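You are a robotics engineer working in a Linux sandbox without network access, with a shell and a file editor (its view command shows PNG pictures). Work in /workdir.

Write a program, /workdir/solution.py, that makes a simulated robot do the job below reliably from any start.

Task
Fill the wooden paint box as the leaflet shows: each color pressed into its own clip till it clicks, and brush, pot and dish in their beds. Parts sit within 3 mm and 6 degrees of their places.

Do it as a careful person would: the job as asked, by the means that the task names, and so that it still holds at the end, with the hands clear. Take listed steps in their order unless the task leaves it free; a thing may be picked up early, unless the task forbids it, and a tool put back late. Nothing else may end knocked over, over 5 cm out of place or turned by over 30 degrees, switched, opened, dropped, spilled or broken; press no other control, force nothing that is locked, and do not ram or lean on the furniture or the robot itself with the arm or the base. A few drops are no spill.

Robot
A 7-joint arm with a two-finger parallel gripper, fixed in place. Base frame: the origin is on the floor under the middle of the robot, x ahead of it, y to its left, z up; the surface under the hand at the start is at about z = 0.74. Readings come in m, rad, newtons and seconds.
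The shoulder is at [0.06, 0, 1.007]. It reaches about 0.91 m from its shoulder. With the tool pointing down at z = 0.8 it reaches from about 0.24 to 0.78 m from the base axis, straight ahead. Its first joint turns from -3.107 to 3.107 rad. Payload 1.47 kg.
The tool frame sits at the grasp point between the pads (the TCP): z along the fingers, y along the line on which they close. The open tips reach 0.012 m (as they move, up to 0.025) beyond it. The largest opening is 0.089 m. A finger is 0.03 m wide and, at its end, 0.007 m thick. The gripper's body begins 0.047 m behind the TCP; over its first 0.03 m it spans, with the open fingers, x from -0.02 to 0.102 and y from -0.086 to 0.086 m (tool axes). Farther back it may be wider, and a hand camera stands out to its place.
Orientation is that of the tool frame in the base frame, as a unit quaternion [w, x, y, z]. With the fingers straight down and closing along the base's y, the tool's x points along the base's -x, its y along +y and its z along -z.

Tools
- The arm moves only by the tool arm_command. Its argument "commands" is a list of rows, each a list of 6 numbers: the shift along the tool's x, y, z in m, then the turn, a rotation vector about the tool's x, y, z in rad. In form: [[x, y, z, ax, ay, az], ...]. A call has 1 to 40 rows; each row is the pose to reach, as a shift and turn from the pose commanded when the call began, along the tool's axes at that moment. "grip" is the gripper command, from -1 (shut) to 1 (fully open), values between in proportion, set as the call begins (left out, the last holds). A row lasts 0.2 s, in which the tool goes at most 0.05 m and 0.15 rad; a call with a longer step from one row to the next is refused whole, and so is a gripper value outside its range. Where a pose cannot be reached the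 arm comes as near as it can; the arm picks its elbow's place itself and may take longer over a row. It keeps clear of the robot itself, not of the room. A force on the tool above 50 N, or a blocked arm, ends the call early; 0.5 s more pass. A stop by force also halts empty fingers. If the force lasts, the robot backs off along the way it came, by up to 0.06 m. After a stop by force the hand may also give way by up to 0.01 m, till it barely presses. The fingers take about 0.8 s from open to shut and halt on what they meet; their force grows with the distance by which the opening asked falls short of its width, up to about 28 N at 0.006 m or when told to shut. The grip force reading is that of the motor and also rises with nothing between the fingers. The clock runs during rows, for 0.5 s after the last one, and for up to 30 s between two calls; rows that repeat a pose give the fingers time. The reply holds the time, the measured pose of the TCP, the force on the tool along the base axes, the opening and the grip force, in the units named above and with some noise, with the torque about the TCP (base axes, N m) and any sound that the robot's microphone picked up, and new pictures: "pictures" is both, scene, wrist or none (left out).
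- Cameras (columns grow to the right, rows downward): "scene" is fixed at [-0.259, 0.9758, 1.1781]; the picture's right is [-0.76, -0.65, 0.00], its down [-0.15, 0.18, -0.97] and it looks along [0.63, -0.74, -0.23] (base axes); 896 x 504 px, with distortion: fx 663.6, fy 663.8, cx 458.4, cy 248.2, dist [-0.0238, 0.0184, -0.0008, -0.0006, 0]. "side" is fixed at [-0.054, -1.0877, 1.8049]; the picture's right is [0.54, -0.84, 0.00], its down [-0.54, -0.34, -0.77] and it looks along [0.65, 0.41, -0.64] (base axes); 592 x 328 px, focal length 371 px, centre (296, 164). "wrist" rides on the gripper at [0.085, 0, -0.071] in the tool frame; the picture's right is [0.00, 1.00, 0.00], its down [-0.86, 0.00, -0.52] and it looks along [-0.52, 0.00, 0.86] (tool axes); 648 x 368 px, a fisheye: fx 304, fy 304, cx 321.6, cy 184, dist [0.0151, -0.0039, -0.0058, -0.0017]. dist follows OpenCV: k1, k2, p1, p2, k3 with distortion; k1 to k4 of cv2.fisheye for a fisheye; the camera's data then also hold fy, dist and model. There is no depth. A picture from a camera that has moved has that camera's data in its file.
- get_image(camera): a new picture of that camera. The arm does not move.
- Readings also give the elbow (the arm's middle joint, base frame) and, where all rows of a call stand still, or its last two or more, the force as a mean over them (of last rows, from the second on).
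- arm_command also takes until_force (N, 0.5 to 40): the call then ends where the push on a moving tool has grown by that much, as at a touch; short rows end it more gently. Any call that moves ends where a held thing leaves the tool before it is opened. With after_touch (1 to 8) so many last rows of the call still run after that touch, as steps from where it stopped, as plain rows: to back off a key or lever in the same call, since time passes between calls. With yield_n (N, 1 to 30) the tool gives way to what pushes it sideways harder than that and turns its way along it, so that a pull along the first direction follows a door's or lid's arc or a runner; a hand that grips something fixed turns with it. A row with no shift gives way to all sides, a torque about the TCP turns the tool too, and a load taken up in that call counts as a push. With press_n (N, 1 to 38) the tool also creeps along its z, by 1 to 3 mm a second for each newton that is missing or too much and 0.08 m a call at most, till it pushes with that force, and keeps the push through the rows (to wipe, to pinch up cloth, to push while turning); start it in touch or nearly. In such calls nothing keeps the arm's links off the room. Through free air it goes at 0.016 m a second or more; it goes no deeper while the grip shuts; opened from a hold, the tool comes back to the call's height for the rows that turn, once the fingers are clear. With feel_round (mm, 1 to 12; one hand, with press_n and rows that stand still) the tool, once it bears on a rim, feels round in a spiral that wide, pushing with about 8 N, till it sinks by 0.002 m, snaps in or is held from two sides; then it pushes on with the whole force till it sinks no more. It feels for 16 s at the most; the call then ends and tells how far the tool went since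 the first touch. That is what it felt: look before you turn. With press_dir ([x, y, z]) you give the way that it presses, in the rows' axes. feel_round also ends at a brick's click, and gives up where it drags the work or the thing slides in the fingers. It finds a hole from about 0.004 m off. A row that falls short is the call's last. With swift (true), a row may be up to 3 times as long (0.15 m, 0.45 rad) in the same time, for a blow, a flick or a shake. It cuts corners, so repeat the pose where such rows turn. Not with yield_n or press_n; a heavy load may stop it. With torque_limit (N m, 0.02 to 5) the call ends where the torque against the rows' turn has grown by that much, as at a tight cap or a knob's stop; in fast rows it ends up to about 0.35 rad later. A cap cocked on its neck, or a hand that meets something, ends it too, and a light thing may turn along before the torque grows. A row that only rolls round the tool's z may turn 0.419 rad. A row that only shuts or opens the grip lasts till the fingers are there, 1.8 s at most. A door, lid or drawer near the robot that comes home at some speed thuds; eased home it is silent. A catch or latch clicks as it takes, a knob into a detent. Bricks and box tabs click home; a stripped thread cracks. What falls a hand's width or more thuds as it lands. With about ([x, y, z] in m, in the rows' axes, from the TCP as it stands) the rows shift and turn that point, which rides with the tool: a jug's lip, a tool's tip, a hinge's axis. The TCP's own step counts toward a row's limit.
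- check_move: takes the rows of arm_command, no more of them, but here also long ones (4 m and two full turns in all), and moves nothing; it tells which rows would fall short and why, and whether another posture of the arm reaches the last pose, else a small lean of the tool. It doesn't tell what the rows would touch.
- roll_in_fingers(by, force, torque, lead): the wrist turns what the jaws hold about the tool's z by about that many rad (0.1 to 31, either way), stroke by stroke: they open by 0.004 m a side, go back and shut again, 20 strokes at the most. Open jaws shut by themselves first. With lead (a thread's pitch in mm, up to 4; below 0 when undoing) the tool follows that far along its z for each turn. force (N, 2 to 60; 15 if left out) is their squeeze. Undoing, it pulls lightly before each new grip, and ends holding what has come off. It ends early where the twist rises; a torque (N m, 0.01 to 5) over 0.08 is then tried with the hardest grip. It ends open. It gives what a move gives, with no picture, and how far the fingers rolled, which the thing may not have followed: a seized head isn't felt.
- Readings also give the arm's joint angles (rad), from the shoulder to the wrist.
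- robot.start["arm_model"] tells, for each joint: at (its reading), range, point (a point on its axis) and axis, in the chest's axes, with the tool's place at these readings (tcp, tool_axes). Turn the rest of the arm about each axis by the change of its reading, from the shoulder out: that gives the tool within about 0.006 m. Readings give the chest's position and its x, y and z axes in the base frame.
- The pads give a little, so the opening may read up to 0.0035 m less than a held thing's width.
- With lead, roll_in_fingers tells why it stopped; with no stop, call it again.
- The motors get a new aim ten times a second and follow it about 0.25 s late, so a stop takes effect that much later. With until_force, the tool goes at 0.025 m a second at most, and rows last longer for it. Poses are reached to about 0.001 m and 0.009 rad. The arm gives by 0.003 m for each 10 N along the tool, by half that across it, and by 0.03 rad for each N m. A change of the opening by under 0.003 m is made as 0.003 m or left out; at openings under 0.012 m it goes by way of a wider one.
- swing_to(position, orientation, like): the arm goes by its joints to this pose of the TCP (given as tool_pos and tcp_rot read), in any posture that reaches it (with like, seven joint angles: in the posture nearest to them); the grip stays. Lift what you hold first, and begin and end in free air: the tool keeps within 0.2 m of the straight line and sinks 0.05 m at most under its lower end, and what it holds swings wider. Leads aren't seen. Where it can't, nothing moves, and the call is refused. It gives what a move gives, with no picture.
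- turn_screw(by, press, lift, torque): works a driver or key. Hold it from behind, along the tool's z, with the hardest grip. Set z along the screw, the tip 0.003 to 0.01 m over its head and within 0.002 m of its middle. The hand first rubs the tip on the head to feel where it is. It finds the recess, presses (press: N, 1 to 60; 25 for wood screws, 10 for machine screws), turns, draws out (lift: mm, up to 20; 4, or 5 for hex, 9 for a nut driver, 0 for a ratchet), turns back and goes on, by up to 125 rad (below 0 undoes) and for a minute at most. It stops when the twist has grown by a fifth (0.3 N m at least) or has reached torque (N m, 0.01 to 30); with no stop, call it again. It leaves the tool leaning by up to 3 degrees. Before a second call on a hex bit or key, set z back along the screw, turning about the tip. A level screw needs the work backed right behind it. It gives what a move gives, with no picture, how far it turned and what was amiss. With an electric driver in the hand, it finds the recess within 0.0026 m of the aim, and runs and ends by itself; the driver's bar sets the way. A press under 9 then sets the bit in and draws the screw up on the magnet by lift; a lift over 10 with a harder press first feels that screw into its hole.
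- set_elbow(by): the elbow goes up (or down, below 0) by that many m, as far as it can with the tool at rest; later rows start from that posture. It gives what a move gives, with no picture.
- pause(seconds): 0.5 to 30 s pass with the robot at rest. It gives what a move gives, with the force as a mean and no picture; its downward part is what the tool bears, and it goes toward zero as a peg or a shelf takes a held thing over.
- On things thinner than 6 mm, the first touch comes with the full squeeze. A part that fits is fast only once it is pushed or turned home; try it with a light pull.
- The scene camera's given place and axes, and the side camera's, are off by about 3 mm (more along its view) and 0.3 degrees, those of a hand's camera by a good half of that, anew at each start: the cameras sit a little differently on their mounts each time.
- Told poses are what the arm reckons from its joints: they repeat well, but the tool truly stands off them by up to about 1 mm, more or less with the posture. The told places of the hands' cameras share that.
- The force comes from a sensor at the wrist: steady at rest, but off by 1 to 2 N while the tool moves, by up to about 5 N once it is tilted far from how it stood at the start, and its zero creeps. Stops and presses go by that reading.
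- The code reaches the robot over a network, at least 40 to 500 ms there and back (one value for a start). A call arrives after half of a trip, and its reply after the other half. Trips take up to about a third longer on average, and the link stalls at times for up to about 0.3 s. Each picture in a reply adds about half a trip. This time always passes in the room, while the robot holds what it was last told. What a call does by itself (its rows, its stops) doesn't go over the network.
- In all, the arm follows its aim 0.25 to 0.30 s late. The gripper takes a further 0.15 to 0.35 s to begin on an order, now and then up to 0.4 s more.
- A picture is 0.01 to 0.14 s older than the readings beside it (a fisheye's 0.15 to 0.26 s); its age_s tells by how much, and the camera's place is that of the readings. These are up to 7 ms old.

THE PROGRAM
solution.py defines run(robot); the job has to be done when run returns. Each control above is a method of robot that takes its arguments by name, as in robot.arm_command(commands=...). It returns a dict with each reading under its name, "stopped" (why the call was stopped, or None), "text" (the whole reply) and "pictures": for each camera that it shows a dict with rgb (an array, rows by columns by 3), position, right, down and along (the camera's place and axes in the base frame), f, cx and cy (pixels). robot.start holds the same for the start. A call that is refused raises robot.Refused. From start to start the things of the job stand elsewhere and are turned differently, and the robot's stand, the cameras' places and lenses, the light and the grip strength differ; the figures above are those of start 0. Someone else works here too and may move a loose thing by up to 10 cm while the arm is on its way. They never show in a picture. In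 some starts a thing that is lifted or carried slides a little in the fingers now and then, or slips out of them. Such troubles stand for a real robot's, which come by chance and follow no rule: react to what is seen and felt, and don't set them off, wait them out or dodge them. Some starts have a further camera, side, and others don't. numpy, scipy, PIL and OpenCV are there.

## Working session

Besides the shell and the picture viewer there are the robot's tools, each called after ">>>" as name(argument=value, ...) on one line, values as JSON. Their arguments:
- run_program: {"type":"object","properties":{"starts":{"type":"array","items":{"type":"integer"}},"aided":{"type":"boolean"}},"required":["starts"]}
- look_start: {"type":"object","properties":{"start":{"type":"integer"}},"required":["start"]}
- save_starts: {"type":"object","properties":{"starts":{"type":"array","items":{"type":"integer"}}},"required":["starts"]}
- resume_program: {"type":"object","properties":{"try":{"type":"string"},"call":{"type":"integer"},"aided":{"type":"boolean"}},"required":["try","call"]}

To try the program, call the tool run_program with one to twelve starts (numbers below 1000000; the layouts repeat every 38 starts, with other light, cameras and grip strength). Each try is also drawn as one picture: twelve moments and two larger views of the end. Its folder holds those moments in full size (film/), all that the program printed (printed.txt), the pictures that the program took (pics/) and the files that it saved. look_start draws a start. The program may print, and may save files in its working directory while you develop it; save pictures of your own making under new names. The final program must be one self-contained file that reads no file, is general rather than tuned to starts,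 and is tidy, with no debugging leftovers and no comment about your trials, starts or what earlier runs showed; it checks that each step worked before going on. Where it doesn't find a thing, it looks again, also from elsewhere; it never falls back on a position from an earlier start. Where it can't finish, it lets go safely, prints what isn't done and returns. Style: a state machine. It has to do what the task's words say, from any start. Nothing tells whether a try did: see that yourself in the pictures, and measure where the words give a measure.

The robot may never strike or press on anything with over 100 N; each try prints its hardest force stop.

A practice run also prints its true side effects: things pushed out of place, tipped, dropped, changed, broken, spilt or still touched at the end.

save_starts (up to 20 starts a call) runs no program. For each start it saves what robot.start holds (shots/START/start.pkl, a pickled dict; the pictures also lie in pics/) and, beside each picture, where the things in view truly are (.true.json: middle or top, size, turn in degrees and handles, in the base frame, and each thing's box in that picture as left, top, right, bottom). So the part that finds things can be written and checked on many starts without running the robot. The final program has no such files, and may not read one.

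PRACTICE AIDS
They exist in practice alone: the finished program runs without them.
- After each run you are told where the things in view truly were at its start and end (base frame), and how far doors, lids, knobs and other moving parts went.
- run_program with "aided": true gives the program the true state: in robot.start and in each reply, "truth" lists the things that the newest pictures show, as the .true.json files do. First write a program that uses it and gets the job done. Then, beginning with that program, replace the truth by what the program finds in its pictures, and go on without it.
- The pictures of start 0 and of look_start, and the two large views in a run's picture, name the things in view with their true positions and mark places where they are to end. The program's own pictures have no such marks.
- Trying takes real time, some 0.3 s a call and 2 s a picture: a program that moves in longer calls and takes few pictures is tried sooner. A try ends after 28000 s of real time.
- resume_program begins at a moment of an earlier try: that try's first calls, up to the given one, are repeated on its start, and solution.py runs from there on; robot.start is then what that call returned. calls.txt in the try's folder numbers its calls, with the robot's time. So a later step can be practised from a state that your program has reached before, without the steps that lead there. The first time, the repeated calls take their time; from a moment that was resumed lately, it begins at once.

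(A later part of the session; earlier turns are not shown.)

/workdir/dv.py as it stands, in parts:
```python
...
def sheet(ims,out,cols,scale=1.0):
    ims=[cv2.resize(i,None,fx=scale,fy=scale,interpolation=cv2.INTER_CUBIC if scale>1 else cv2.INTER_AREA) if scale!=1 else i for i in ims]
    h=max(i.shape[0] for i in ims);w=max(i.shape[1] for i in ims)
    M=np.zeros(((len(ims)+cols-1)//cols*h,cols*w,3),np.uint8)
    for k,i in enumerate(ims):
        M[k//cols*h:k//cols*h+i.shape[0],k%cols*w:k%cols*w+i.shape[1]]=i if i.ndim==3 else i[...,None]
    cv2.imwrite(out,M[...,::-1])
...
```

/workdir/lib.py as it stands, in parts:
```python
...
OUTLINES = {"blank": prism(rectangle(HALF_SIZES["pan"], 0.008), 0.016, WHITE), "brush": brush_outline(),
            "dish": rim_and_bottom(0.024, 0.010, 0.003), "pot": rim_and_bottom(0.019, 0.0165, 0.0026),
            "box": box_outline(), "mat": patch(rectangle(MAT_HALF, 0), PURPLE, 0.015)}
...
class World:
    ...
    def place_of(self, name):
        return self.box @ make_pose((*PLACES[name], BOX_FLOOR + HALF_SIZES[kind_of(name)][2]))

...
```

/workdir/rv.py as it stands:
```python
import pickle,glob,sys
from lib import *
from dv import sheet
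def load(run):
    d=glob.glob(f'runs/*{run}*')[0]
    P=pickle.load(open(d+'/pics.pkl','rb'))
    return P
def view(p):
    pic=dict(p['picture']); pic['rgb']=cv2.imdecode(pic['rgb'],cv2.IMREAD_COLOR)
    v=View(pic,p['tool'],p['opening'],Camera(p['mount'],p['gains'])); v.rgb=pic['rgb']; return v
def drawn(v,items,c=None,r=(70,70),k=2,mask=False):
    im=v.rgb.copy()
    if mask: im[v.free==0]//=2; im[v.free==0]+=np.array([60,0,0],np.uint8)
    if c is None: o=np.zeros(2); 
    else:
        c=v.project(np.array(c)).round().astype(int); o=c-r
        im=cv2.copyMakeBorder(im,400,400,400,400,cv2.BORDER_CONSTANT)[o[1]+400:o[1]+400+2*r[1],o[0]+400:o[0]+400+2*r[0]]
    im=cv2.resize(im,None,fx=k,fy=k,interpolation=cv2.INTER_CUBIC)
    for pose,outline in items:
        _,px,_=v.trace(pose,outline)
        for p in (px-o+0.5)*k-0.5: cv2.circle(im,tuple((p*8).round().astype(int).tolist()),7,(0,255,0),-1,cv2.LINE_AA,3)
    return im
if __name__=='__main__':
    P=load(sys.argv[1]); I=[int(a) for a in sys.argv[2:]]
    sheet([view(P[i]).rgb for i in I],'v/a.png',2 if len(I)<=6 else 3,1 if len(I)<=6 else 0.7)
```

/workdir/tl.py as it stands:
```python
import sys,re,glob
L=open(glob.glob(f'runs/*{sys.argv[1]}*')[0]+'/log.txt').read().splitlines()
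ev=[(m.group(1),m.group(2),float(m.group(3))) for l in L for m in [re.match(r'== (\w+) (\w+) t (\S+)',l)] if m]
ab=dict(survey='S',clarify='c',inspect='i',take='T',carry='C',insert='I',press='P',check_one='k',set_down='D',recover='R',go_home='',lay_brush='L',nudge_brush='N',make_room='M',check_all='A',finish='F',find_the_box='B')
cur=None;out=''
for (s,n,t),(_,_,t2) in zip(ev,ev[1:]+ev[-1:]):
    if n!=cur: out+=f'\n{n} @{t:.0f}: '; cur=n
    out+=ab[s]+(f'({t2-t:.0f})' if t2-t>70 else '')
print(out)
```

>>> run_program(starts=[79,80,81,83,84,86,87,88,89,90])

```text
start 79: the program ran to its end; ended at 1076 s after 445 calls; force stops 0; side effects: none; picture: runs/021_start79/film.png
truly, at the start (base frame, m): water pot middle [0.695, 0.0, 0.766], turned 144.0 degrees; mixing dish middle [0.638, -0.146, 0.759], turned -45.0 degrees; water brush middle [0.611, 0.526, 0.755], turned 169.0 degrees; white paint pan middle [0.465, -0.213, 0.757], turned -166.0 degrees; yellow paint pan middle [0.362, 0.196, 0.748], turned 52.0 degrees; orange paint pan middle [0.515, -0.215, 0.757], turned -99.0 degrees; red paint pan middle [0.415, 0.177, 0.753], turned 69.0 degrees; pink paint pan middle [0.375, 0.389, 0.748], turned -81.0 degrees; purple paint pan middle [0.707, 0.213, 0.757], turned 120.0 degrees; blue paint pan middle [0.73, 0.111, 0.757], turned 134.0 degrees; teal paint pan middle [0.512, -0.098, 0.757], turned 24.0 degrees; green paint pan middle [0.509, -0.035, 0.757], turned 102.0 degrees; brown paint pan middle [0.469, 0.481, 0.757], turned 129.0 degrees; grey paint pan middle [0.436, -0.108, 0.757], turned -164.0 degrees; black paint pan middle [0.414, 0.102, 0.748], turned -167.0 degrees; wooden paint box middle [0.535, 0.15, 0.759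], turned -90.0 degrees
truly, at the end (base frame, m): water pot middle [0.567, 0.07, 0.778], turned 141.0 degrees; mixing dish middle [0.509, 0.07, 0.771], turned -31.0 degrees; water brush middle [0.538, 0.182, 0.767], turned -90.0 degrees; white paint pan middle [0.567, 0.247, 0.769], turned -90.0 degrees; yellow paint pan middle [0.567, 0.222, 0.769], turned -90.0 degrees; orange paint pan middle [0.567, 0.197, 0.769], turned -90.0 degrees; red paint pan middle [0.567, 0.172, 0.769], turned -90.0 degrees; pink paint pan middle [0.567, 0.147, 0.769], turned -90.0 degrees; purple paint pan middle [0.567, 0.122, 0.769], turned 90.0 degrees; blue paint pan middle [0.509, 0.247, 0.769], turned 90.0 degrees; teal paint pan middle [0.509, 0.222, 0.769], turned 90.0 degrees; green paint pan middle [0.509, 0.197, 0.769], turned 90.0 degrees; brown paint pan middle [0.509, 0.172, 0.769], turned 90.0 degrees; grey paint pan middle [0.509, 0.147, 0.769], turned -90.0 degrees; black paint pan middle [0.509, 0.122, 0.769], turned 90.0 degrees; wooden paint box middle [0.538, 0.151, 0.759], turned -90.0 degrees
The box is filled.
t 1075.7 pics 115 calls 446

start 80: the program ran to its end; ended at 1745 s after 569 calls; force stops 0; side effects: none; picture: runs/021_start80/film.png
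truly, at the start (base frame, m): water pot middle [0.675, 0.229, 0.766], turned -122.0 degrees; mixing dish middle [0.706, -0.107, 0.759], turned 40.0 degrees; water brush middle [0.658, 0.542, 0.758], turned 68.0 degrees; white paint pan middle [0.437, -0.144, 0.757], turned -161.0 degrees; yellow paint pan middle [0.359, 0.273, 0.748], turned 95.0 degrees; orange paint pan middle [0.316, 0.094, 0.748], turned 24.0 degrees; red paint pan middle [0.557, 0.449, 0.757], turned 178.0 degrees; pink paint pan middle [0.278, 0.332, 0.748], turned -160.0 degrees; purple paint pan middle [0.737, 0.035, 0.757], turned 5.0 degrees; blue paint pan middle [0.723, 0.307, 0.757], turned -107.0 degrees; teal paint pan middle [0.486, -0.186, 0.755], turned 1.0 degrees; green paint pan middle [0.43, -0.02, 0.757], turned 99.0 degrees; brown paint pan middle [0.394, 0.149, 0.748], turned -82.0 degrees; grey paint pan middle [0.491, -0.024, 0.757], turned 116.0 degrees; black paint pan middle [0.421, 0.398, 0.754], turned -45.0 degrees; wooden paint box middle [0.535, 0.2, 0.759], turned -90.0 degrees
truly, at the end (base frame, m): water pot middle [0.568, 0.122, 0.778], turned -139.0 degrees; mixing dish middle [0.508, 0.122, 0.771], turned 56.0 degrees; water brush middle [0.539, 0.233, 0.767], turned -91.0 degrees; white paint pan middle [0.567, 0.298, 0.769], turned -90.0 degrees; yellow paint pan middle [0.567, 0.273, 0.769], turned 90.0 degrees; orange paint pan middle [0.567, 0.248, 0.769], turned -90.0 degrees; red paint pan middle [0.567, 0.223, 0.769], turned 90.0 degrees; pink paint pan middle [0.567, 0.198, 0.769], turned 90.0 degrees; purple paint pan middle [0.567, 0.173, 0.769], turned -90.0 degrees; blue paint pan middle [0.509, 0.298, 0.769], turned -90.0 degrees;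 teal paint pan middle [0.509, 0.273, 0.769], turned -90.0 degrees; green paint pan middle [0.509, 0.248, 0.769], turned 90.0 degrees; brown paint pan middle [0.509, 0.223, 0.769], turned -90.0 degrees; grey paint pan middle [0.509, 0.198, 0.769], turned 90.0 degrees; black paint pan middle [0.509, 0.173, 0.769], turned -90.0 degrees; wooden paint box middle [0.538, 0.202, 0.759], turned -90.0 degrees
insert, blue: the arm did not get there (out of reach)
insert, green: the arm did not get there (out of reach)
The box is filled.
t 1744.8 pics 175 calls 570

start 81: the program ran to its end; ended at 1320 s after 563 calls; force stops 0; side effects: none; picture: runs/021_start81/film.png
truly, at the start (base frame, m): water pot middle [0.697, 0.225, 0.766], turned -125.0 degrees; mixing dish middle [0.64, -0.207, 0.759], turned 163.0 degrees; water brush middle [0.721, 0.407, 0.755], turned 168.0 degrees; white paint pan middle [0.435, -0.078, 0.748], turned -118.0 degrees; yellow paint pan middle [0.474, 0.14, 0.755], turned -115.0 degrees; orange paint pan middle [0.568, -0.063, 0.757], turned 88.0 degrees; red paint pan middle [0.402, 0.357, 0.748], turned -116.0 degrees; pink paint pan middle [0.6, 0.486, 0.757], turned 108.0 degrees; purple paint pan middle [0.757, -0.007, 0.757], turned 25.0 degrees; blue paint pan middle [0.695, 0.165, 0.757], turned 60.0 degrees; teal paint pan middle [0.496, -0.015, 0.757], turned 92.0 degrees; green paint pan middle [0.411, 0.164, 0.748], turned 76.0 degrees; brown paint pan middle [0.589, 0.36, 0.757], turned -73.0 degrees; grey paint pan middle [0.482, -0.174, 0.757], turned -32.0 degrees; black paint pan middle [0.471, 0.467, 0.754], turned -104.0 degrees
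truly, at the end (base frame, m): water pot middle [0.615, 0.069, 0.778], turned -141.0 degrees; mixing dish middle [0.557, 0.069, 0.771], turned -178.0 degrees; water brush middle [0.585, 0.181, 0.767], turned -89.0 degrees; white paint pan middle [0.613, 0.245, 0.769], turned -89.0 degrees; yellow paint pan middle [0.614, 0.22, 0.769], turned 91.0 degrees; orange paint pan middle [0.614, 0.195, 0.769], turned 91.0 degrees; red paint pan middle [0.614, 0.17, 0.769], turned 91.0 degrees; pink paint pan middle [0.614, 0.145, 0.769], turned 91.0 degrees; purple paint pan middle [0.614, 0.12, 0.769], turned 91.0 degrees; blue paint pan middle [0.555, 0.244, 0.769], turned -89.0 degrees; teal paint pan middle [0.556, 0.219, 0.769], turned 91.0 degrees; green paint pan middle [0.556, 0.194, 0.769], turned 91.0 degrees; brown paint pan middle [0.556, 0.169, 0.769], turned -89.0 degrees; grey paint pan middle [0.556, 0.144, 0.769], turned -89.0 degrees; black paint pan middle [0.556, 0.119, 0.769], turned 91.0 degrees; wooden paint box middle [0.585, 0.149, 0.759], turned -89.0 degrees
insert, grey: it does not go in
carry, black: the arm did not get there (stopped in row 8: the held thing left the tool; the commanded pose is now the measured one)
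black slipped out of the fingers
The box is filled.
t 1320.1 pics 152 calls 564

start 83: the program ran to its end; ended at 1005 s after 420 calls; force stops 0; side effects: none; picture: runs/021_start83/film.png
truly, at the start (base frame, m): water pot middle [0.669, 0.218, 0.766], turned -95.0 degrees; mixing dish middle [0.678, -0.157, 0.759], turned 83.0 degrees; water brush middle [0.641, 0.411, 0.755], turned -11.0 degrees; white paint pan middle [0.432, -0.172, 0.757], turned -73.0 degrees; yellow paint pan middle [0.562, 0.474, 0.757], turned 136.0 degrees; orange paint pan middle [0.491, -0.15, 0.757], turned 176.0 degrees; red paint pan middle [0.499, 0.431, 0.757], turned -83.0 degrees; pink paint pan middle [0.455, 0.306, 0.757], turned 161.0 degrees; purple paint pan middle [0.653, 0.02, 0.757], turned 88.0 degrees; blue paint pan middle [0.665, 0.08, 0.757], turned -71.0 degrees; teal paint pan middle [0.389, 0.025, 0.748], turned -81.0 degrees; green paint pan middle [0.462, -0.074, 0.757], turned 61.0 degrees; brown paint pan middle [0.523, 0.357, 0.757], turned 31.0 degrees; grey paint pan middle [0.505, -0.215, 0.757], turned -70.0 degrees; black paint pan middle [0.352, 0.137, 0.748], turned -30.0 degrees; wooden paint box middle [0.535, 0.1, 0.759], turned -90.0 degrees
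truly, at the end (base frame, m): water pot middle [0.568, 0.02, 0.778], turned -113.0 degrees; mixing dish middle [0.509, 0.02, 0.771], turned 98.0 degrees; water brush middle [0.537, 0.132, 0.767], turned -90.0 degrees; white paint pan middle [0.566, 0.196, 0.769], turned -90.0 degrees; yellow paint pan middle [0.566, 0.171, 0.769], turned 90.0 degrees; orange paint pan middle [0.566, 0.146, 0.769], turned 90.0 degrees; red paint pan middle [0.566, 0.121, 0.769], turned -90.0 degrees; pink paint pan middle [0.566, 0.096, 0.769], turned 90.0 degrees; purple paint pan middle [0.566, 0.071, 0.769], turned 90.0 degrees; blue paint pan middle [0.508, 0.196, 0.769], turned -90.0 degrees; teal paint pan middle [0.508, 0.171, 0.769], turned -90.0 degrees; green paint pan middle [0.508, 0.146, 0.769], turned 90.0 degrees; brown paint pan middle [0.508, 0.121, 0.769], turned -90.0 degrees; grey paint pan middle [0.508, 0.096, 0.769], turned -90.0 degrees; black paint pan middle [0.508, 0.071, 0.769], turned -90.0 degrees; wooden paint box middle [0.537, 0.1, 0.759], turned -90.0 degrees
inspect, orange: it is no longer where it was
The box is filled.
t 1004.9 pics 122 calls 421

start 84: the program ran to its end; ended at 2249 s after 770 calls; force stops 0; side effects: none; picture: runs/021_start84/film.png
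truly, at the start (base frame, m): water pot middle [0.723, 0.107, 0.766], turned 101.0 degrees; mixing dish middle [0.595, -0.257, 0.759], turned 41.0 degrees; water brush middle [0.629, 0.453, 0.755], turned 12.0 degrees; white paint pan middle [0.312, 0.061, 0.748], turned -84.0 degrees; yellow paint pan middle [0.51, 0.416, 0.757], turned 2.0 degrees; orange paint pan middle [0.496, -0.058, 0.757], turned -157.0 degrees; red paint pan middle [0.365, 0.182, 0.748], turned -98.0 degrees; pink paint pan middle [0.411, 0.377, 0.748], turned 13.0 degrees; purple paint pan middle [0.655, 0.151, 0.757], turned 85.0 degrees; blue paint pan middle [0.64, 0.074, 0.757], turned 13.0 degrees; teal paint pan middle [0.422, 0.087, 0.754], turned -49.0 degrees; green paint pan middle [0.53, -0.236, 0.757], turned 179.0 degrees; brown paint pan middle [0.367, 0.03, 0.748], turned 12.0 degrees; grey paint pan middle [0.43, -0.122, 0.757], turned 123.0 degrees; black paint pan middle [0.423, 0.027, 0.755], turned -70.0 degrees; wooden paint box middle [0.535, 0.1, 0.759], turned -90.0 degrees
truly, at the end (base frame, m): water pot middle [0.724, 0.107, 0.766], turned 101.0 degrees; mixing dish middle [0.596, -0.257, 0.759], turned 41.0 degrees; water brush middle [0.541, 0.133, 0.767], turned -90.0 degrees; white paint pan middle [0.566, 0.197, 0.769], turned -89.0 degrees; yellow paint pan middle [0.566, 0.172, 0.769], turned -90.0 degrees; orange paint pan middle [0.566, 0.147, 0.769], turned -90.0 degrees; red paint pan middle [0.566, 0.122, 0.769], turned -90.0 degrees; pink paint pan middle [0.566, 0.097, 0.769], turned 90.0 degrees; purple paint pan middle [0.566, 0.072, 0.769], turned 90.0 degrees; blue paint pan middle [0.508, 0.197, 0.769], turned -90.0 degrees; teal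 paint pan middle [0.508, 0.172, 0.769], turned -90.0 degrees; green paint pan middle [0.508, 0.147, 0.769], turned -90.0 degrees; brown paint pan middle [0.508, 0.122, 0.769], turned -90.0 degrees; grey paint pan middle [0.508, 0.097, 0.769], turned 90.0 degrees; black paint pan middle [0.508, 0.072, 0.769], turned -90.0 degrees; watercolor box board middle [0.61, 0.1, 0.748], turned -90.0 degrees
check_one, brush: it does not sit in its place
make_room, brush: no room to take it
make_room, brush: no room to take it
make_room, brush: no room to take it
make_room, brush: no room to take it
make_room, brush: no room to take it
make_room, brush: no room to take it
make_room, brush: no room to take it
make_room, brush: no room to take it
make_room, brush: no room to take it
make_room, brush: no room to take it
make_room, brush: no room to take it
make_room, brush: no room to take it
make_room, brush: no room to take it
Not done: brush, dish, pot
t 2249.0 pics 376 calls 771

start 86: the program ran to its end; ended at 1279 s after 480 calls; force stops 0; side effects: none; picture: runs/021_start86/film.png
truly, at the start (base frame, m): water pot middle [0.65, -0.08, 0.766], turned -13.0 degrees; mixing dish middle [0.721, -0.213, 0.759], turned 51.0 degrees; water brush middle [0.735, 0.376, 0.755], turned 72.0 degrees; white paint pan middle [0.473, -0.097, 0.755], turned -83.0 degrees; yellow paint pan middle [0.507, 0.255, 0.757], turned -143.0 degrees; orange paint pan middle [0.539, -0.192, 0.757], turned 26.0 degrees; red paint pan middle [0.548, 0.443, 0.757], turned -4.0 degrees; pink paint pan middle [0.618, 0.346, 0.757], turned -8.0 degrees; purple paint pan middle [0.727, 0.03, 0.757], turned 33.0 degrees; blue paint pan middle [0.75, 0.104, 0.757],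 turned 50.0 degrees; teal paint pan middle [0.414, -0.03, 0.748], turned -64.0 degrees; green paint pan middle [0.57, -0.12, 0.757], turned 45.0 degrees; brown paint pan middle [0.467, 0.331, 0.752], turned -176.0 degrees; grey paint pan middle [0.518, -0.27, 0.757], turned 36.0 degrees; black paint pan middle [0.48, 0.086, 0.757], turned -23.0 degrees; wooden paint box middle [0.585, 0.1, 0.759], turned -90.0 degrees
truly, at the end (base frame, m): water pot middle [0.616, 0.021, 0.778], turned -12.0 degrees; mixing dish middle [0.557, 0.02, 0.771], turned 68.0 degrees; water brush middle [0.585, 0.132, 0.767], turned -89.0 degrees; white paint pan middle [0.613, 0.196, 0.769], turned -90.0 degrees; yellow paint pan middle [0.613, 0.171, 0.769], turned 90.0 degrees; orange paint pan middle [0.614, 0.146, 0.769], turned 91.0 degrees; red paint pan middle [0.614, 0.121, 0.769], turned -90.0 degrees; pink paint pan middle [0.614, 0.096, 0.769], turned -90.0 degrees; purple paint pan middle [0.614, 0.071, 0.769], turned 90.0 degrees; blue paint pan middle [0.555, 0.196, 0.769], turned 90.0 degrees; teal paint pan middle [0.555, 0.171, 0.769], turned -90.0 degrees; green paint pan middle [0.556, 0.146, 0.769], turned 91.0 degrees; brown paint pan middle [0.556, 0.121, 0.769], turned 90.0 degrees; grey paint pan middle [0.556, 0.096, 0.769], turned 91.0 degrees; black paint pan middle [0.556, 0.071, 0.769], turned -90.0 degrees; wooden paint box middle [0.585, 0.1, 0.759], turned -90.0 degrees
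insert, yellow: it does not go in
The box is filled.
t 1278.7 pics 119 calls 481

start 87: the program ran to its end; ended at 1127 s after 471 calls; force stops 0; side effects: none; picture: runs/021_start87/film.png
truly, at the start (base frame, m): water pot middle [0.721, 0.011, 0.766], turned 121.0 degrees; mixing dish middle [0.697, -0.264, 0.759], turned 172.0 degrees; water brush middle [0.744, 0.293, 0.755], turned -7.0 degrees; white paint pan middle [0.497, -0.145, 0.757], turned 28.0 degrees; yellow paint pan middle [0.496, 0.436, 0.755], turned -53.0 degrees; orange paint pan middle [0.564, -0.215, 0.757], turned -63.0 degrees; red paint pan middle [0.481, 0.384, 0.757], turned -57.0 degrees; pink paint pan middle [0.432, 0.338, 0.757], turned 84.0 degrees; purple paint pan middle [0.654, -0.135, 0.757], turned -148.0 degrees; blue paint pan middle [0.719, 0.22, 0.757], turned -130.0 degrees; teal paint pan middle [0.39, -0.114, 0.748], turned 13.0 degrees; green paint pan middle [0.537, -0.319, 0.757], turned -169.0 degrees; brown paint pan middle [0.537, 0.374, 0.757], turned 174.0 degrees; grey paint pan middle [0.476, -0.313, 0.757], turned -123.0 degrees; black paint pan middle [0.413, 0.208, 0.748], turned 86.0 degrees; wooden paint box middle [0.535, 0.05, 0.759], turned -90.0 degrees
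truly, at the end (base frame, m): water pot middle [0.566, -0.03, 0.778], turned 118.0 degrees; mixing dish middle [0.508, -0.029, 0.771], turned -168.0 degrees; water brush middle [0.537, 0.081, 0.767], turned -90.0 degrees; white paint pan middle [0.566, 0.146, 0.769], turned 90.0 degrees; yellow paint pan middle [0.566, 0.121, 0.769], turned -90.0 degrees; orange paint pan middle [0.566, 0.096, 0.769], turned -90.0 degrees; red paint pan middle [0.566, 0.071, 0.769], turned -90.0 degrees; pink paint pan middle [0.566, 0.046, 0.769], turned 90.0 degrees; purple paint pan middle [0.566, 0.021, 0.769], turned -90.0 degrees; blue paint pan middle [0.508, 0.147, 0.769], turned -90.0 degrees; teal paint pan middle [0.508, 0.122, 0.769], turned 90.0 degrees; green paint pan middle [0.508, 0.097, 0.769], turned -90.0 degrees; brown paint pan middle [0.508, 0.072, 0.769], turned 90.0 degrees; grey paint pan middle [0.508, 0.047, 0.769], turned -90.0 degrees; black paint pan middle [0.508, 0.022, 0.769], turned 90.0 degrees; wooden paint box middle [0.537, 0.051, 0.759], turned -90.0 degrees
carry, grey: the arm did not get there (stopped in row 5: the held thing left the tool; the commanded pose is now the measured one)
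grey slipped out of the fingers
The box is filled.
t 1127.0 pics 140 calls 472

start 88: the program ran to its end; ended at 1247 s after 518 calls; force stops 0; side effects: none; picture: runs/021_start88/film.png
truly, at the start (base frame, m): water pot middle [0.741, 0.076, 0.766], turned -166.0 degrees; mixing dish middle [0.66, -0.095, 0.759], turned 109.0 degrees; water brush middle [0.66, 0.556, 0.755], turned -158.0 degrees; white paint pan middle [0.463, -0.084, 0.757], turned 12.0 degrees; yellow paint pan middle [0.415, 0.48, 0.748], turned -179.0 degrees; orange paint pan middle [0.329, 0.169, 0.748], turned 132.0 degrees; red paint pan middle [0.303, 0.513, 0.748], turned 16.0 degrees; pink paint pan middle [0.511, 0.62, 0.757], turned 3.0 degrees; purple paint pan middle [0.654, 0.261, 0.757], turned 177.0 degrees; blue paint pan middle [0.69, 0.196, 0.757], turned 61.0 degrees; teal paint pan middle [0.425, 0.233, 0.756], turned 106.0 degrees; green paint pan middle [0.394, 0.035, 0.748], turned 149.0 degrees; brown paint pan middle [0.53, 0.48, 0.757], turned 22.0 degrees; grey paint pan middle [0.42, -0.034, 0.754], turned 97.0 degrees; black paint pan middle [0.421, 0.29, 0.754], turned -127.0 degrees
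truly, at the end (base frame, m): water pot middle [0.568, 0.171, 0.778], turned -167.0 degrees; mixing dish middle [0.508, 0.172, 0.771], turned 124.0 degrees; water brush middle [0.537, 0.283, 0.767], turned -90.0 degrees; white paint pan middle [0.566, 0.347, 0.769], turned -90.0 degrees; yellow paint pan middle [0.566, 0.322, 0.769], turned -90.0 degrees; orange paint pan middle [0.566, 0.297, 0.769], turned 90.0 degrees; red paint pan middle [0.566, 0.272, 0.769], turned -90.0 degrees; pink paint pan middle [0.566, 0.247, 0.769], turned -90.0 degrees; purple paint pan middle [0.566, 0.222, 0.769], turned 90.0 degrees; blue paint pan middle [0.508, 0.348, 0.769], turned 90.0 degrees; teal paint pan middle [0.508, 0.323, 0.769], turned 90.0 degrees; green paint pan middle [0.508, 0.298, 0.769], turned 90.0 degrees; brown paint pan middle [0.508, 0.273, 0.769], turned -90.0 degrees; grey paint pan middle [0.508, 0.248, 0.769], turned 90.0 degrees; black paint pan middle [0.508, 0.223, 0.769], turned 90.0 degrees; wooden paint box middle [0.537, 0.252, 0.759], turned -90.0 degrees
carry, white: it has slid in the fingers
carry, purple: it has slid in the fingers
carry, teal: it has slid in the fingers
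The box is filled.
t 1247.0 pics 144 calls 519

start 89: the program ran to its end; ended at 1102 s after 414 calls; force stops 0; side effects: none; picture: runs/021_start89/film.png
truly, at the start (base frame, m): water pot middle [0.646, 0.021, 0.766], turned 149.0 degrees; mixing dish middle [0.686, -0.212, 0.759], turned 170.0 degrees; water brush middle [0.691, 0.372, 0.755], turned 155.0 degrees; white paint pan middle [0.508, -0.306, 0.757], turned -80.0 degrees; yellow paint pan middle [0.419, 0.168, 0.754], turned 41.0 degrees; orange paint pan middle [0.492, -0.256, 0.757], turned 134.0 degrees; red paint pan middle [0.461, 0.333, 0.757], turned 23.0 degrees; pink paint pan middle [0.525, 0.216, 0.757], turned 11.0 degrees; purple paint pan middle [0.725, -0.139, 0.757], turned 43.0 degrees; blue paint pan middle [0.734, 0.15, 0.757], turned -19.0 degrees; teal paint pan middle [0.469, -0.145, 0.757], turned 77.0 degrees; green paint pan middle [0.276, -0.094, 0.748], turned -89.0 degrees; brown paint pan middle [0.349, 0.258, 0.748], turned 43.0 degrees; grey paint pan middle [0.275, -0.182, 0.748], turned 122.0 degrees; black paint pan middle [0.547, 0.376, 0.757], turned 164.0 degrees; wooden paint box middle [0.535, 0.05, 0.759], turned -90.0 degrees
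truly, at the end (base frame, m): water pot middle [0.568, -0.03, 0.778], turned 146.0 degrees; mixing dish middle [0.509, -0.029, 0.771], turned -175.0 degrees; water brush middle [0.538, 0.082, 0.767], turned -91.0 degrees; white paint pan middle [0.568, 0.147, 0.769], turned -90.0 degrees; yellow paint pan middle [0.567, 0.122, 0.769], turned 90.0 degrees; orange paint pan middle [0.567, 0.097, 0.769], turned 90.0 degrees; red paint pan middle [0.567, 0.072, 0.769], turned -90.0 degrees; pink paint pan middle [0.567, 0.047, 0.769], turned -90.0 degrees; purple paint pan middle [0.567, 0.022, 0.769], turned 90.0 degrees; blue paint pan middle [0.51, 0.147, 0.769], turned 90.0 degrees; teal paint pan middle [0.509, 0.122, 0.769], turned 90.0 degrees; green paint pan middle [0.509, 0.097, 0.769], turned -90.0 degrees; brown paint pan middle [0.509, 0.072, 0.769], turned -90.0 degrees; grey paint pan middle [0.509, 0.047, 0.769], turned 90.0 degrees; black paint pan middle [0.509, 0.022, 0.769], turned 90.0 degrees; wooden paint box middle [0.538, 0.051, 0.759], turned -90.0 degrees
The box is filled.
t 1101.8 pics 111 calls 415

start 90: the program ran to its end; ended at 1101 s after 452 calls; force stops 0; side effects: none; picture: runs/021_start90/film.png
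truly, at the start (base frame, m): water pot middle [0.737, 0.084, 0.766], turned 105.0 degrees; mixing dish middle [0.649, -0.313, 0.759], turned 63.0 degrees; water brush middle [0.734, 0.305, 0.755], turned -5.0 degrees; white paint pan middle [0.358, -0.084, 0.748], turned -28.0 degrees; yellow paint pan middle [0.496, 0.396, 0.757], turned 26.0 degrees; orange paint pan middle [0.503, -0.105, 0.757], turned 84.0 degrees; red paint pan middle [0.333, 0.205, 0.748], turned -105.0 degrees; pink paint pan middle [0.554, 0.271, 0.757], turned 160.0 degrees; purple paint pan middle [0.657, -0.069, 0.757], turned -127.0 degrees; blue paint pan middle [0.751, 0.225, 0.757], turned 137.0 degrees; teal paint pan middle [0.433, -0.248, 0.757], turned -161.0 degrees; green paint pan middle [0.535, -0.244, 0.757], turned -90.0 degrees; brown paint pan middle [0.479, 0.252, 0.757], turned -45.0 degrees; grey paint pan middle [0.521, -0.187, 0.757], turned 126.0 degrees; black paint pan middle [0.403, 0.02, 0.748], turned -61.0 degrees
truly, at the end (base frame, m): water pot middle [0.567, -0.032, 0.778], turned 104.0 degrees; mixing dish middle [0.508, -0.032, 0.771], turned 92.0 degrees; water brush middle [0.537, 0.08, 0.767], turned -90.0 degrees; white paint pan middle [0.564, 0.145, 0.769], turned -90.0 degrees; yellow paint pan middle [0.565, 0.12, 0.769], turned -90.0 degrees; orange paint pan middle [0.565, 0.095, 0.769], turned 90.0 degrees; red paint pan middle [0.565, 0.07, 0.769], turned -90.0 degrees; pink paint pan middle [0.565, 0.045, 0.769], turned 90.0 degrees; purple paint pan middle [0.565, 0.02, 0.769], turned -90.0 degrees; blue paint pan middle [0.506, 0.144, 0.769], turned 90.0 degrees; teal paint pan middle [0.507, 0.119, 0.769], turned -90.0 degrees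; green paint pan middle [0.507, 0.094, 0.769], turned -90.0 degrees; brown paint pan middle [0.507, 0.069, 0.769], turned -90.0 degrees; grey paint pan middle [0.507, 0.044, 0.769], turned 90.0 degrees; black paint pan middle [0.507, 0.019, 0.769], turned -90.0 degrees; wooden paint box middle [0.536, 0.048, 0.759], turned -90.0 degrees
inspect, blue: it is no longer where it was
The box is filled.
t 1100.7 pics 134 calls 453
```

```bash
cd /workdir; export OMP_NUM_THREADS=1 OPENBLAS_NUM_THREADS=1; awk '/== inspect brush/{f=1} f' runs/021_start84/log.txt | grep -v "pic \|thing pan" | cut -c1-170 | head -48; cat > t_x.py <<'E'
from rv import *
P=load('021_start84'); ims=[]
for st in('carry brush','check_one brush'):
    i=[i for i,p in enumerate(P) if p['state']==st][0]; v=view(P[i]); W=World(P[i]['box'],P[i]['mat']); pl=W.place_of('brush')
    ims+=[cv2.resize(v.rgb,None,fx=1.8,fy=1.8)] if st[1]=='a' else [drawn(v,[(pl,OUTLINES['brush'])],pl[:3,3],(194,50),3)]
sheet(ims,'v/a.png',1)
E
python t_x.py
```

```text
== inspect brush t 861.6 call 380
   thing brush [0.6285, 0.4527, 0.7543] tilt 0 None None
== take brush t 873.0 call 383
      [0.6199, 0.4452, 0.8228]  F [0.1, 0.0, 0.8] gap 0.0887  
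   elbow [0.311, 0.106, 1.1261] [0.293, 0.1271, 1.1421] [0.3, 1.0, 0.7, 1.1, -0.7, 1.0, -1.3] [0.4, 0.9, 0.4, 1.2, -0.4, 0.9, -1.4] [0.2, 0.0, -0.2] 1.7 None
      [0.6103, 0.4488, 0.8107]  F [0.0, -0.1, 0.5] gap 0.0223  
      [0.6105, 0.448, 0.775]  F [-0.2, -0.1, 0.1] gap 0.0223  
      [0.6104, 0.448, 0.7748]  F [-0.2, -0.0, 0.3] gap 0.0121  
      [0.6099, 0.4489, 0.8202]  F [-0.1, 0.1, 0.3] gap 0.0121  
   grasp True 0.012 0.023 0.0 gap 0.0121 [0.0187, 0.0, 0.0205]
== carry brush t 885.2 call 388
   inhand [2.2, 1.28, 0.0]
== lay_brush brush t 890.0 call 389
      [0.5376, 0.1525, 0.8133] [0.1, 0.5, 26.6] F [-0.2, -0.2, 0.7] gap 0.0121  
      [0.5367, 0.1522, 0.8083] [0.3, -0.4, 21.4] F [0.3, -0.5, 0.3] gap 0.0121  
      [0.5372, 0.1527, 0.8027] [-0.1, -0.1, 16.0] F [-0.1, -0.2, 0.7] gap 0.0121  
      [0.537, 0.1527, 0.8028] [-0.1, -0.1, 16.1] F [-0.2, -0.0, 0.8] gap 0.0229  
      [0.5371, 0.1529, 0.8274]  F [-0.4, 0.2, 0.4] gap 0.0229  
== check_one brush t 896.2 call 394
   sits brush False [-1.1, 4.4, 0.0] 0.0 0.91
!! Setback('it does not sit in its place') time_s: 900.6 / tool_pos: [0.5266, 0.0978, 0.8417] / tcp_rot: [-0.014, 0.996, 0.001, 0.085] / contact_force: [-0.2, 0.2, 0.6] /
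   box [0.5356, 0.1002, 0.7483] -89.57
== recover brush t 900.6 call 395
== go_home brush t 900.6 call 395
== survey brush t 907.3 call 400
== clarify brush t 949.9 call 413
   recognise [112, 113] [0.7233, 0.1019, 0.7593] ('pot', [0.7222, 0.1064, 0.7653], 0, 0.92)
   recognise [114, 115] [0.5954, -0.2582, 0.7593] ('dish', [0.5939, -0.2575, 0.7583], 0, 0.91)
   thing brush [0.5406, 0.135, 0.7713] tilt 0 None None
   thing pot [0.7222, 0.1064, 0.7653] tilt 0 None None
   thing dish [0.5939, -0.2575, 0.7583] tilt 0 None None
   doubts []
== inspect brush t 973.9 call 419
   thing brush [0.5396, 0.1324, 0.7663] tilt 0 None None
== take brush t 985.9 call 422
== make_room brush t 985.9 call 422
!! Setback('no room to take it') time_s: 985.9 / tool_pos: [0.5406, 0.1352, 0.837] / tcp_rot: [0.001, 0.604, 0.797, -0.002] / contact_force: [-0.2, -0.1, 0.1] / mean forc
== recover brush t 985.9 call 422
== go_home brush t 985.9 call 422
== survey brush t 1005.6 call 427
== clarify brush t 1049.0 call 440
   recognise [132, 133] [0.7252, 0.1019, 0.7593] ('pot', [0.7221, 0.1065, 0.7653], 0, 0.91)
   recognise [134, 135] [0.5954, -0.2582, 0.7593] ('dish', [0.5938, -0.2576, 0.7583], 0, 0.91)
   thing brush [0.5435, 0.1319, 0.7663] tilt 0 None None
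   thing pot [0.7221, 0.1065, 0.7653] tilt 0 None None
   thing dish [0.5938, -0.2576, 0.7583] tilt 0 None None
   doubts []
== inspect brush t 1073.0 call 446
```

View /workdir/v/a.png

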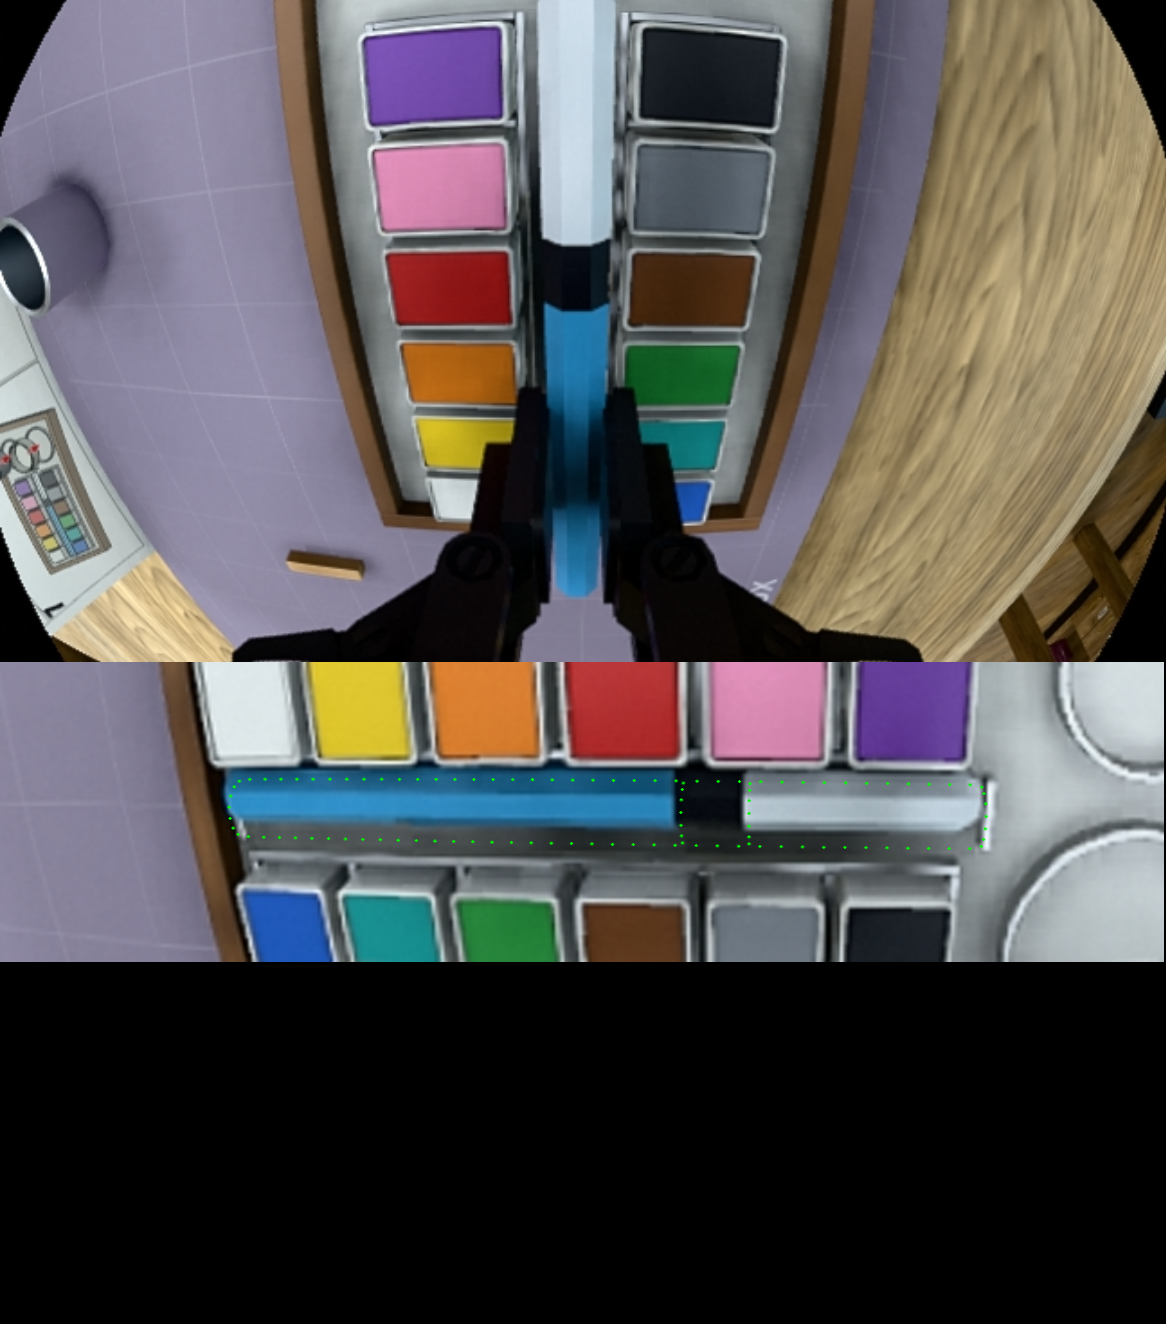

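```bash
cd /workdir; export OMP_NUM_THREADS=1 OPENBLAS_NUM_THREADS=1; for r in 80 81 86; do echo "## $r"; python tl.py 021_start$r | tr '\n' ' '; echo; grep -B13 "^!! Setback('\(the arm did not get there (out\|it does not go in\)" runs/021_start$r/log.txt | grep -v "pic " | cut -c1-330; done
```

```text
## 80
 None @0: BSc white @151: iTCIPk yellow @224: iTCIPk orange @291: iTCIPk red @378: iTCIPk pink @441: iTCIPk purple @510: iTDiTCIPk blue @628: iTDiTCIRSciPk teal @929: iTDiTCIPk green @1042: iTCIRSciPk brown @1274: iTCIPk grey @1339: iTCIPk black @1418: iTDiTCIPk brush @1536: iTDiTCLk dish @1638: iTCIk pot @1690: iTCIk None @1740: AF 
      [0.5096, 0.2909, 0.8021] [0.4, -0.2, 8.9] F [0.1, 0.6, 0.1] gap 0.0319  
      [0.5093, 0.2909, 0.798] [0.5, -0.5, 4.8] F [0.0, 0.6, 0.0] gap 0.0319 stopped in row 6: the force on the tool changed by as much a 
      [0.5095, 0.2908, 0.81] [0.6, -0.3, 16.8] F [-0.1, 0.5, 0.2] gap 0.0319  
      [0.51, 0.2912, 0.8069] [-0.1, 0.1, 13.7] F [-0.3, 0.4, 0.2] gap 0.0319  
      [0.5101, 0.2912, 0.8022] [-0.1, 0.2, 9.0] F [-0.3, 0.4, 0.0] gap 0.0319  
      [0.5093, 0.2909, 0.7977] [0.2, -0.6, 4.5] F [-1.5, -0.3, 0.9] gap 0.0319 stopped in row 5: the force on the tool changed by as much a 
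      [0.5094, 0.2913, 0.8107] [0.1, -0.6, 17.5] F [0.3, 0.4, 0.2] gap 0.0319  
      [0.5101, 0.2914, 0.806] [-0.3, 0.3, 12.8] F [-0.1, 0.5, -0.2] gap 0.0319  
      [0.5093, 0.2911, 0.8018] [0.2, -0.4, 8.6] F [0.1, 0.5, 0.2] gap 0.0319  
      [0.5099, 0.2908, 0.7978] [0.3, 0.1, 4.6] F [-0.5, 0.3, 0.4] gap 0.0319 stopped in row 5: the force on the tool changed by as much a 
      [0.5071, 0.29, 0.794] [0.8, -2.6, 0.9] F [-0.6, 0.6, 8.0] gap 0.0319  
      [0.5069, 0.2899, 0.7941] [-0.3, -0.1, 1.0] F [-0.2, 0.4, 0.4] gap 0.0428  
      [0.5057, 0.2879, 0.8136]  F [-0.2, 0.3, 0.1] gap 0.0428  
!! Setback('the arm did not get there (out of reach)') time_s: 755.1 / tool_pos: [0.5057, 0.2879, 0.8136] / tcp_rot: [-0.003, 0.708, -0.706, -0.002] / contact_force: [-0.2, 0.3, 0.1] / moment: [-0.06, -0.05, 0.01] / finger_gap: 0.0428 / grasp_force: 0.1 / joint angles: [0.744, 0.407, -0.182, 1.986, 0.112, 0.754, 2.061] / elbow: 
--
      [0.4324, -0.0246, 0.8258]  F [-1.0, 0.4, 0.3] gap 0.0319  
   grasp True 0.032 0.043 0.0 gap 0.0319 [-0.0039, 0.0, 0.024]
== carry green t 1072.5 call 350
   inhand [0.17, -1.32, 0.0]
== insert green t 1076.0 call 351
      [0.5085, 0.2421, 0.8124] [0.6, 0.3, 19.6] F [-1.1, 0.5, 0.6] gap 0.0319  
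      [0.5084, 0.2425, 0.8066] [-0.1, 0.2, 13.8] F [-0.7, 0.6, 0.5] gap 0.0319  
      [0.5078, 0.2425, 0.8018] [0.0, -0.5, 9.0] F [-0.6, 0.5, 0.5] gap 0.0319  
      [0.508, 0.2427, 0.7965] [-0.1, -0.1, 3.7] F [-1.2, 0.3, 0.8] gap 0.0319 stopped in row 6: the force on the tool changed by as much a 
      [0.5078, 0.2419, 0.7942] [0.7, -0.2, 1.4] F [-0.9, 0.1, 8.3] gap 0.0319  
      [0.5077, 0.2418, 0.7943] [0.1, 0.1, 1.5] F [-0.8, 0.5, 0.7] gap 0.0428  
      [0.5052, 0.2448, 0.814]  F [-1.0, 0.4, 0.4] gap 0.0428  
!! Setback('the arm did not get there (out of reach)') time_s: 1105.4 / tool_pos: [0.5052, 0.2448, 0.814] / tcp_rot: [-0.004, 0.71, -0.705, 0.001] / contact_force: [-1.0, 0.4, 0.4] / moment: [-0.07, -0.14, -0.01] / finger_gap: 0.0428 / grasp_force: 0.1 / joint angles: [0.363, 0.339, 0.143, 2.084, -0.07, 0.716, 2.115] / elbow: [0
## 81
 None @0: BSc white @126: iTCIPk yellow @185: iTDiTCIPk orange @282: iTCIPk red @335: iTCIPk pink @408: iTDiTCIPk purple @502: iTCIPk blue @556: iTCIPk teal @608: iTCIPk green @667: iTCIPk brown @721: iTCIPk grey @797: iTCIRDiTCIPk black @913: iTDiTCRSciTDiTCIPk brush @1159: iTDiTCLk dish @1232: iTCIk pot @1276: iTCIk None @1317: AF 
== carry grey t 819.8 call 364
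   inhand [-1.62, -1.1, 0.0]
== insert grey t 823.2 call 365
      [0.5571, 0.1389, 0.8121] [0.5, -0.2, 20.7] F [-0.2, 0.1, 0.6] gap 0.0321  
      [0.5576, 0.1403, 0.8041] [-0.9, 0.4, 12.7] F [-0.3, 0.2, 0.6] gap 0.0321  
      [0.5578, 0.1391, 0.8007] [0.2, 0.4, 9.3] F [-0.2, 0.0, 0.5] gap 0.0321  
      [0.5576, 0.1392, 0.7952] [0.2, 0.3, 3.8] F [-0.6, 0.2, 1.4] gap 0.0321 stopped in row 6: the force on the tool changed by as much a 
      [0.5568, 0.1382, 0.8067] [1.2, -0.5, 15.3] F [-0.3, 0.3, 0.5] gap 0.0321  
      [0.5579, 0.1397, 0.8049] [-0.5, 0.6, 13.5] F [-0.4, 0.3, 0.7] gap 0.0321  
      [0.5569, 0.1394, 0.8009] [0.1, -0.5, 9.4] F [-0.3, 0.1, 0.8] gap 0.0321  
      [0.5573, 0.1396, 0.7951] [-0.3, 0.1, 3.7] F [-0.4, 0.0, 1.2] gap 0.0321 stopped in row 5: the force on the tool changed by as much a 
      [0.5548, 0.1378, 0.7949] [1.0, -1.8, 3.7] F [-1.7, -0.5, 8.2] gap 0.0321 stopped in row 3: it sank and bears again, or is held from t 
!! Setback('it does not go in') time_s: 839.3 / tool_pos: [0.5548, 0.1378, 0.7949] / tcp_rot: [0.017, -0.707, 0.707, -0.003] / contact_force: [-0.2, 0.6, 1.7] / mean force: [-1.69, -0.5, 8.16] / moment: [-0.03, -0.03, 0.01] / finger_gap: 0.0321 / grasp_force: 28.2 / joint angles: [0.396, 0.38, -0.129, 2.094, 0.098, 0.639, 1.77] 
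## 86
 None @0: BSc white @126: iTDiTCIPk yellow @230: iTCIRDiTCIPk orange @352: iTCIPk red @418: iTCIPk pink @490: iTCIPk purple @553: iTCIPk blue @620: iTCIPk teal @691: iTCIPk green @748: iTCIPk brown @836: iTDiTCIPk grey @940: iTCIPk black @1012: iTCIPk brush @1081: iTDiTCLk dish @1178: iTCIk pot @1228: iTCIk None @1274: AF 
      [0.5086, 0.2574, 0.7805]  F [-0.1, -0.3, 0.1] gap 0.0363  
      [0.5085, 0.2575, 0.7808]  F [-0.1, -0.2, 0.2] gap 0.032  
      [0.5083, 0.2581, 0.8247]  F [-0.4, -0.3, 0.1] gap 0.032  
   grasp True 0.032 0.037 0.0 gap 0.032 [-0.0038, 0.0, 0.0244]
== carry yellow t 254.2 call 80
   inhand [2.17, 1.62, 0.0]
== insert yellow t 259.9 call 81
      [0.6145, 0.1697, 0.8125] [0.8, -0.0, 19.7] F [-0.2, -0.4, 0.0] gap 0.032  
      [0.6146, 0.171, 0.806] [-0.5, 0.1, 13.2] F [-0.1, -0.3, 0.0] gap 0.032  
      [0.6143, 0.1708, 0.8016] [-0.3, -0.2, 8.8] F [0.0, -0.1, 0.3] gap 0.032  
      [0.6147, 0.1707, 0.8013] [-0.2, -0.0, 8.5] F [-0.9, -0.5, 1.0] gap 0.032 stopped in row 4: the force on the tool changed by as much a 
!! Setback('it does not go in') time_s: 265.8 / tool_pos: [0.6147, 0.1707, 0.8013] / tcp_rot: [0.004, 0.711, -0.703, -0.001] / contact_force: [-0.9, -0.5, 1.0] / moment: [0.07, -0.06, 0.0] / finger_gap: 0.032 / grasp_force: 28.1 / joint angles: [0.419, 0.576, -0.138, 1.747, 0.098, 0.833, 1.794] / elbow: [0.2489, 0.076, 1.224] / 
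```

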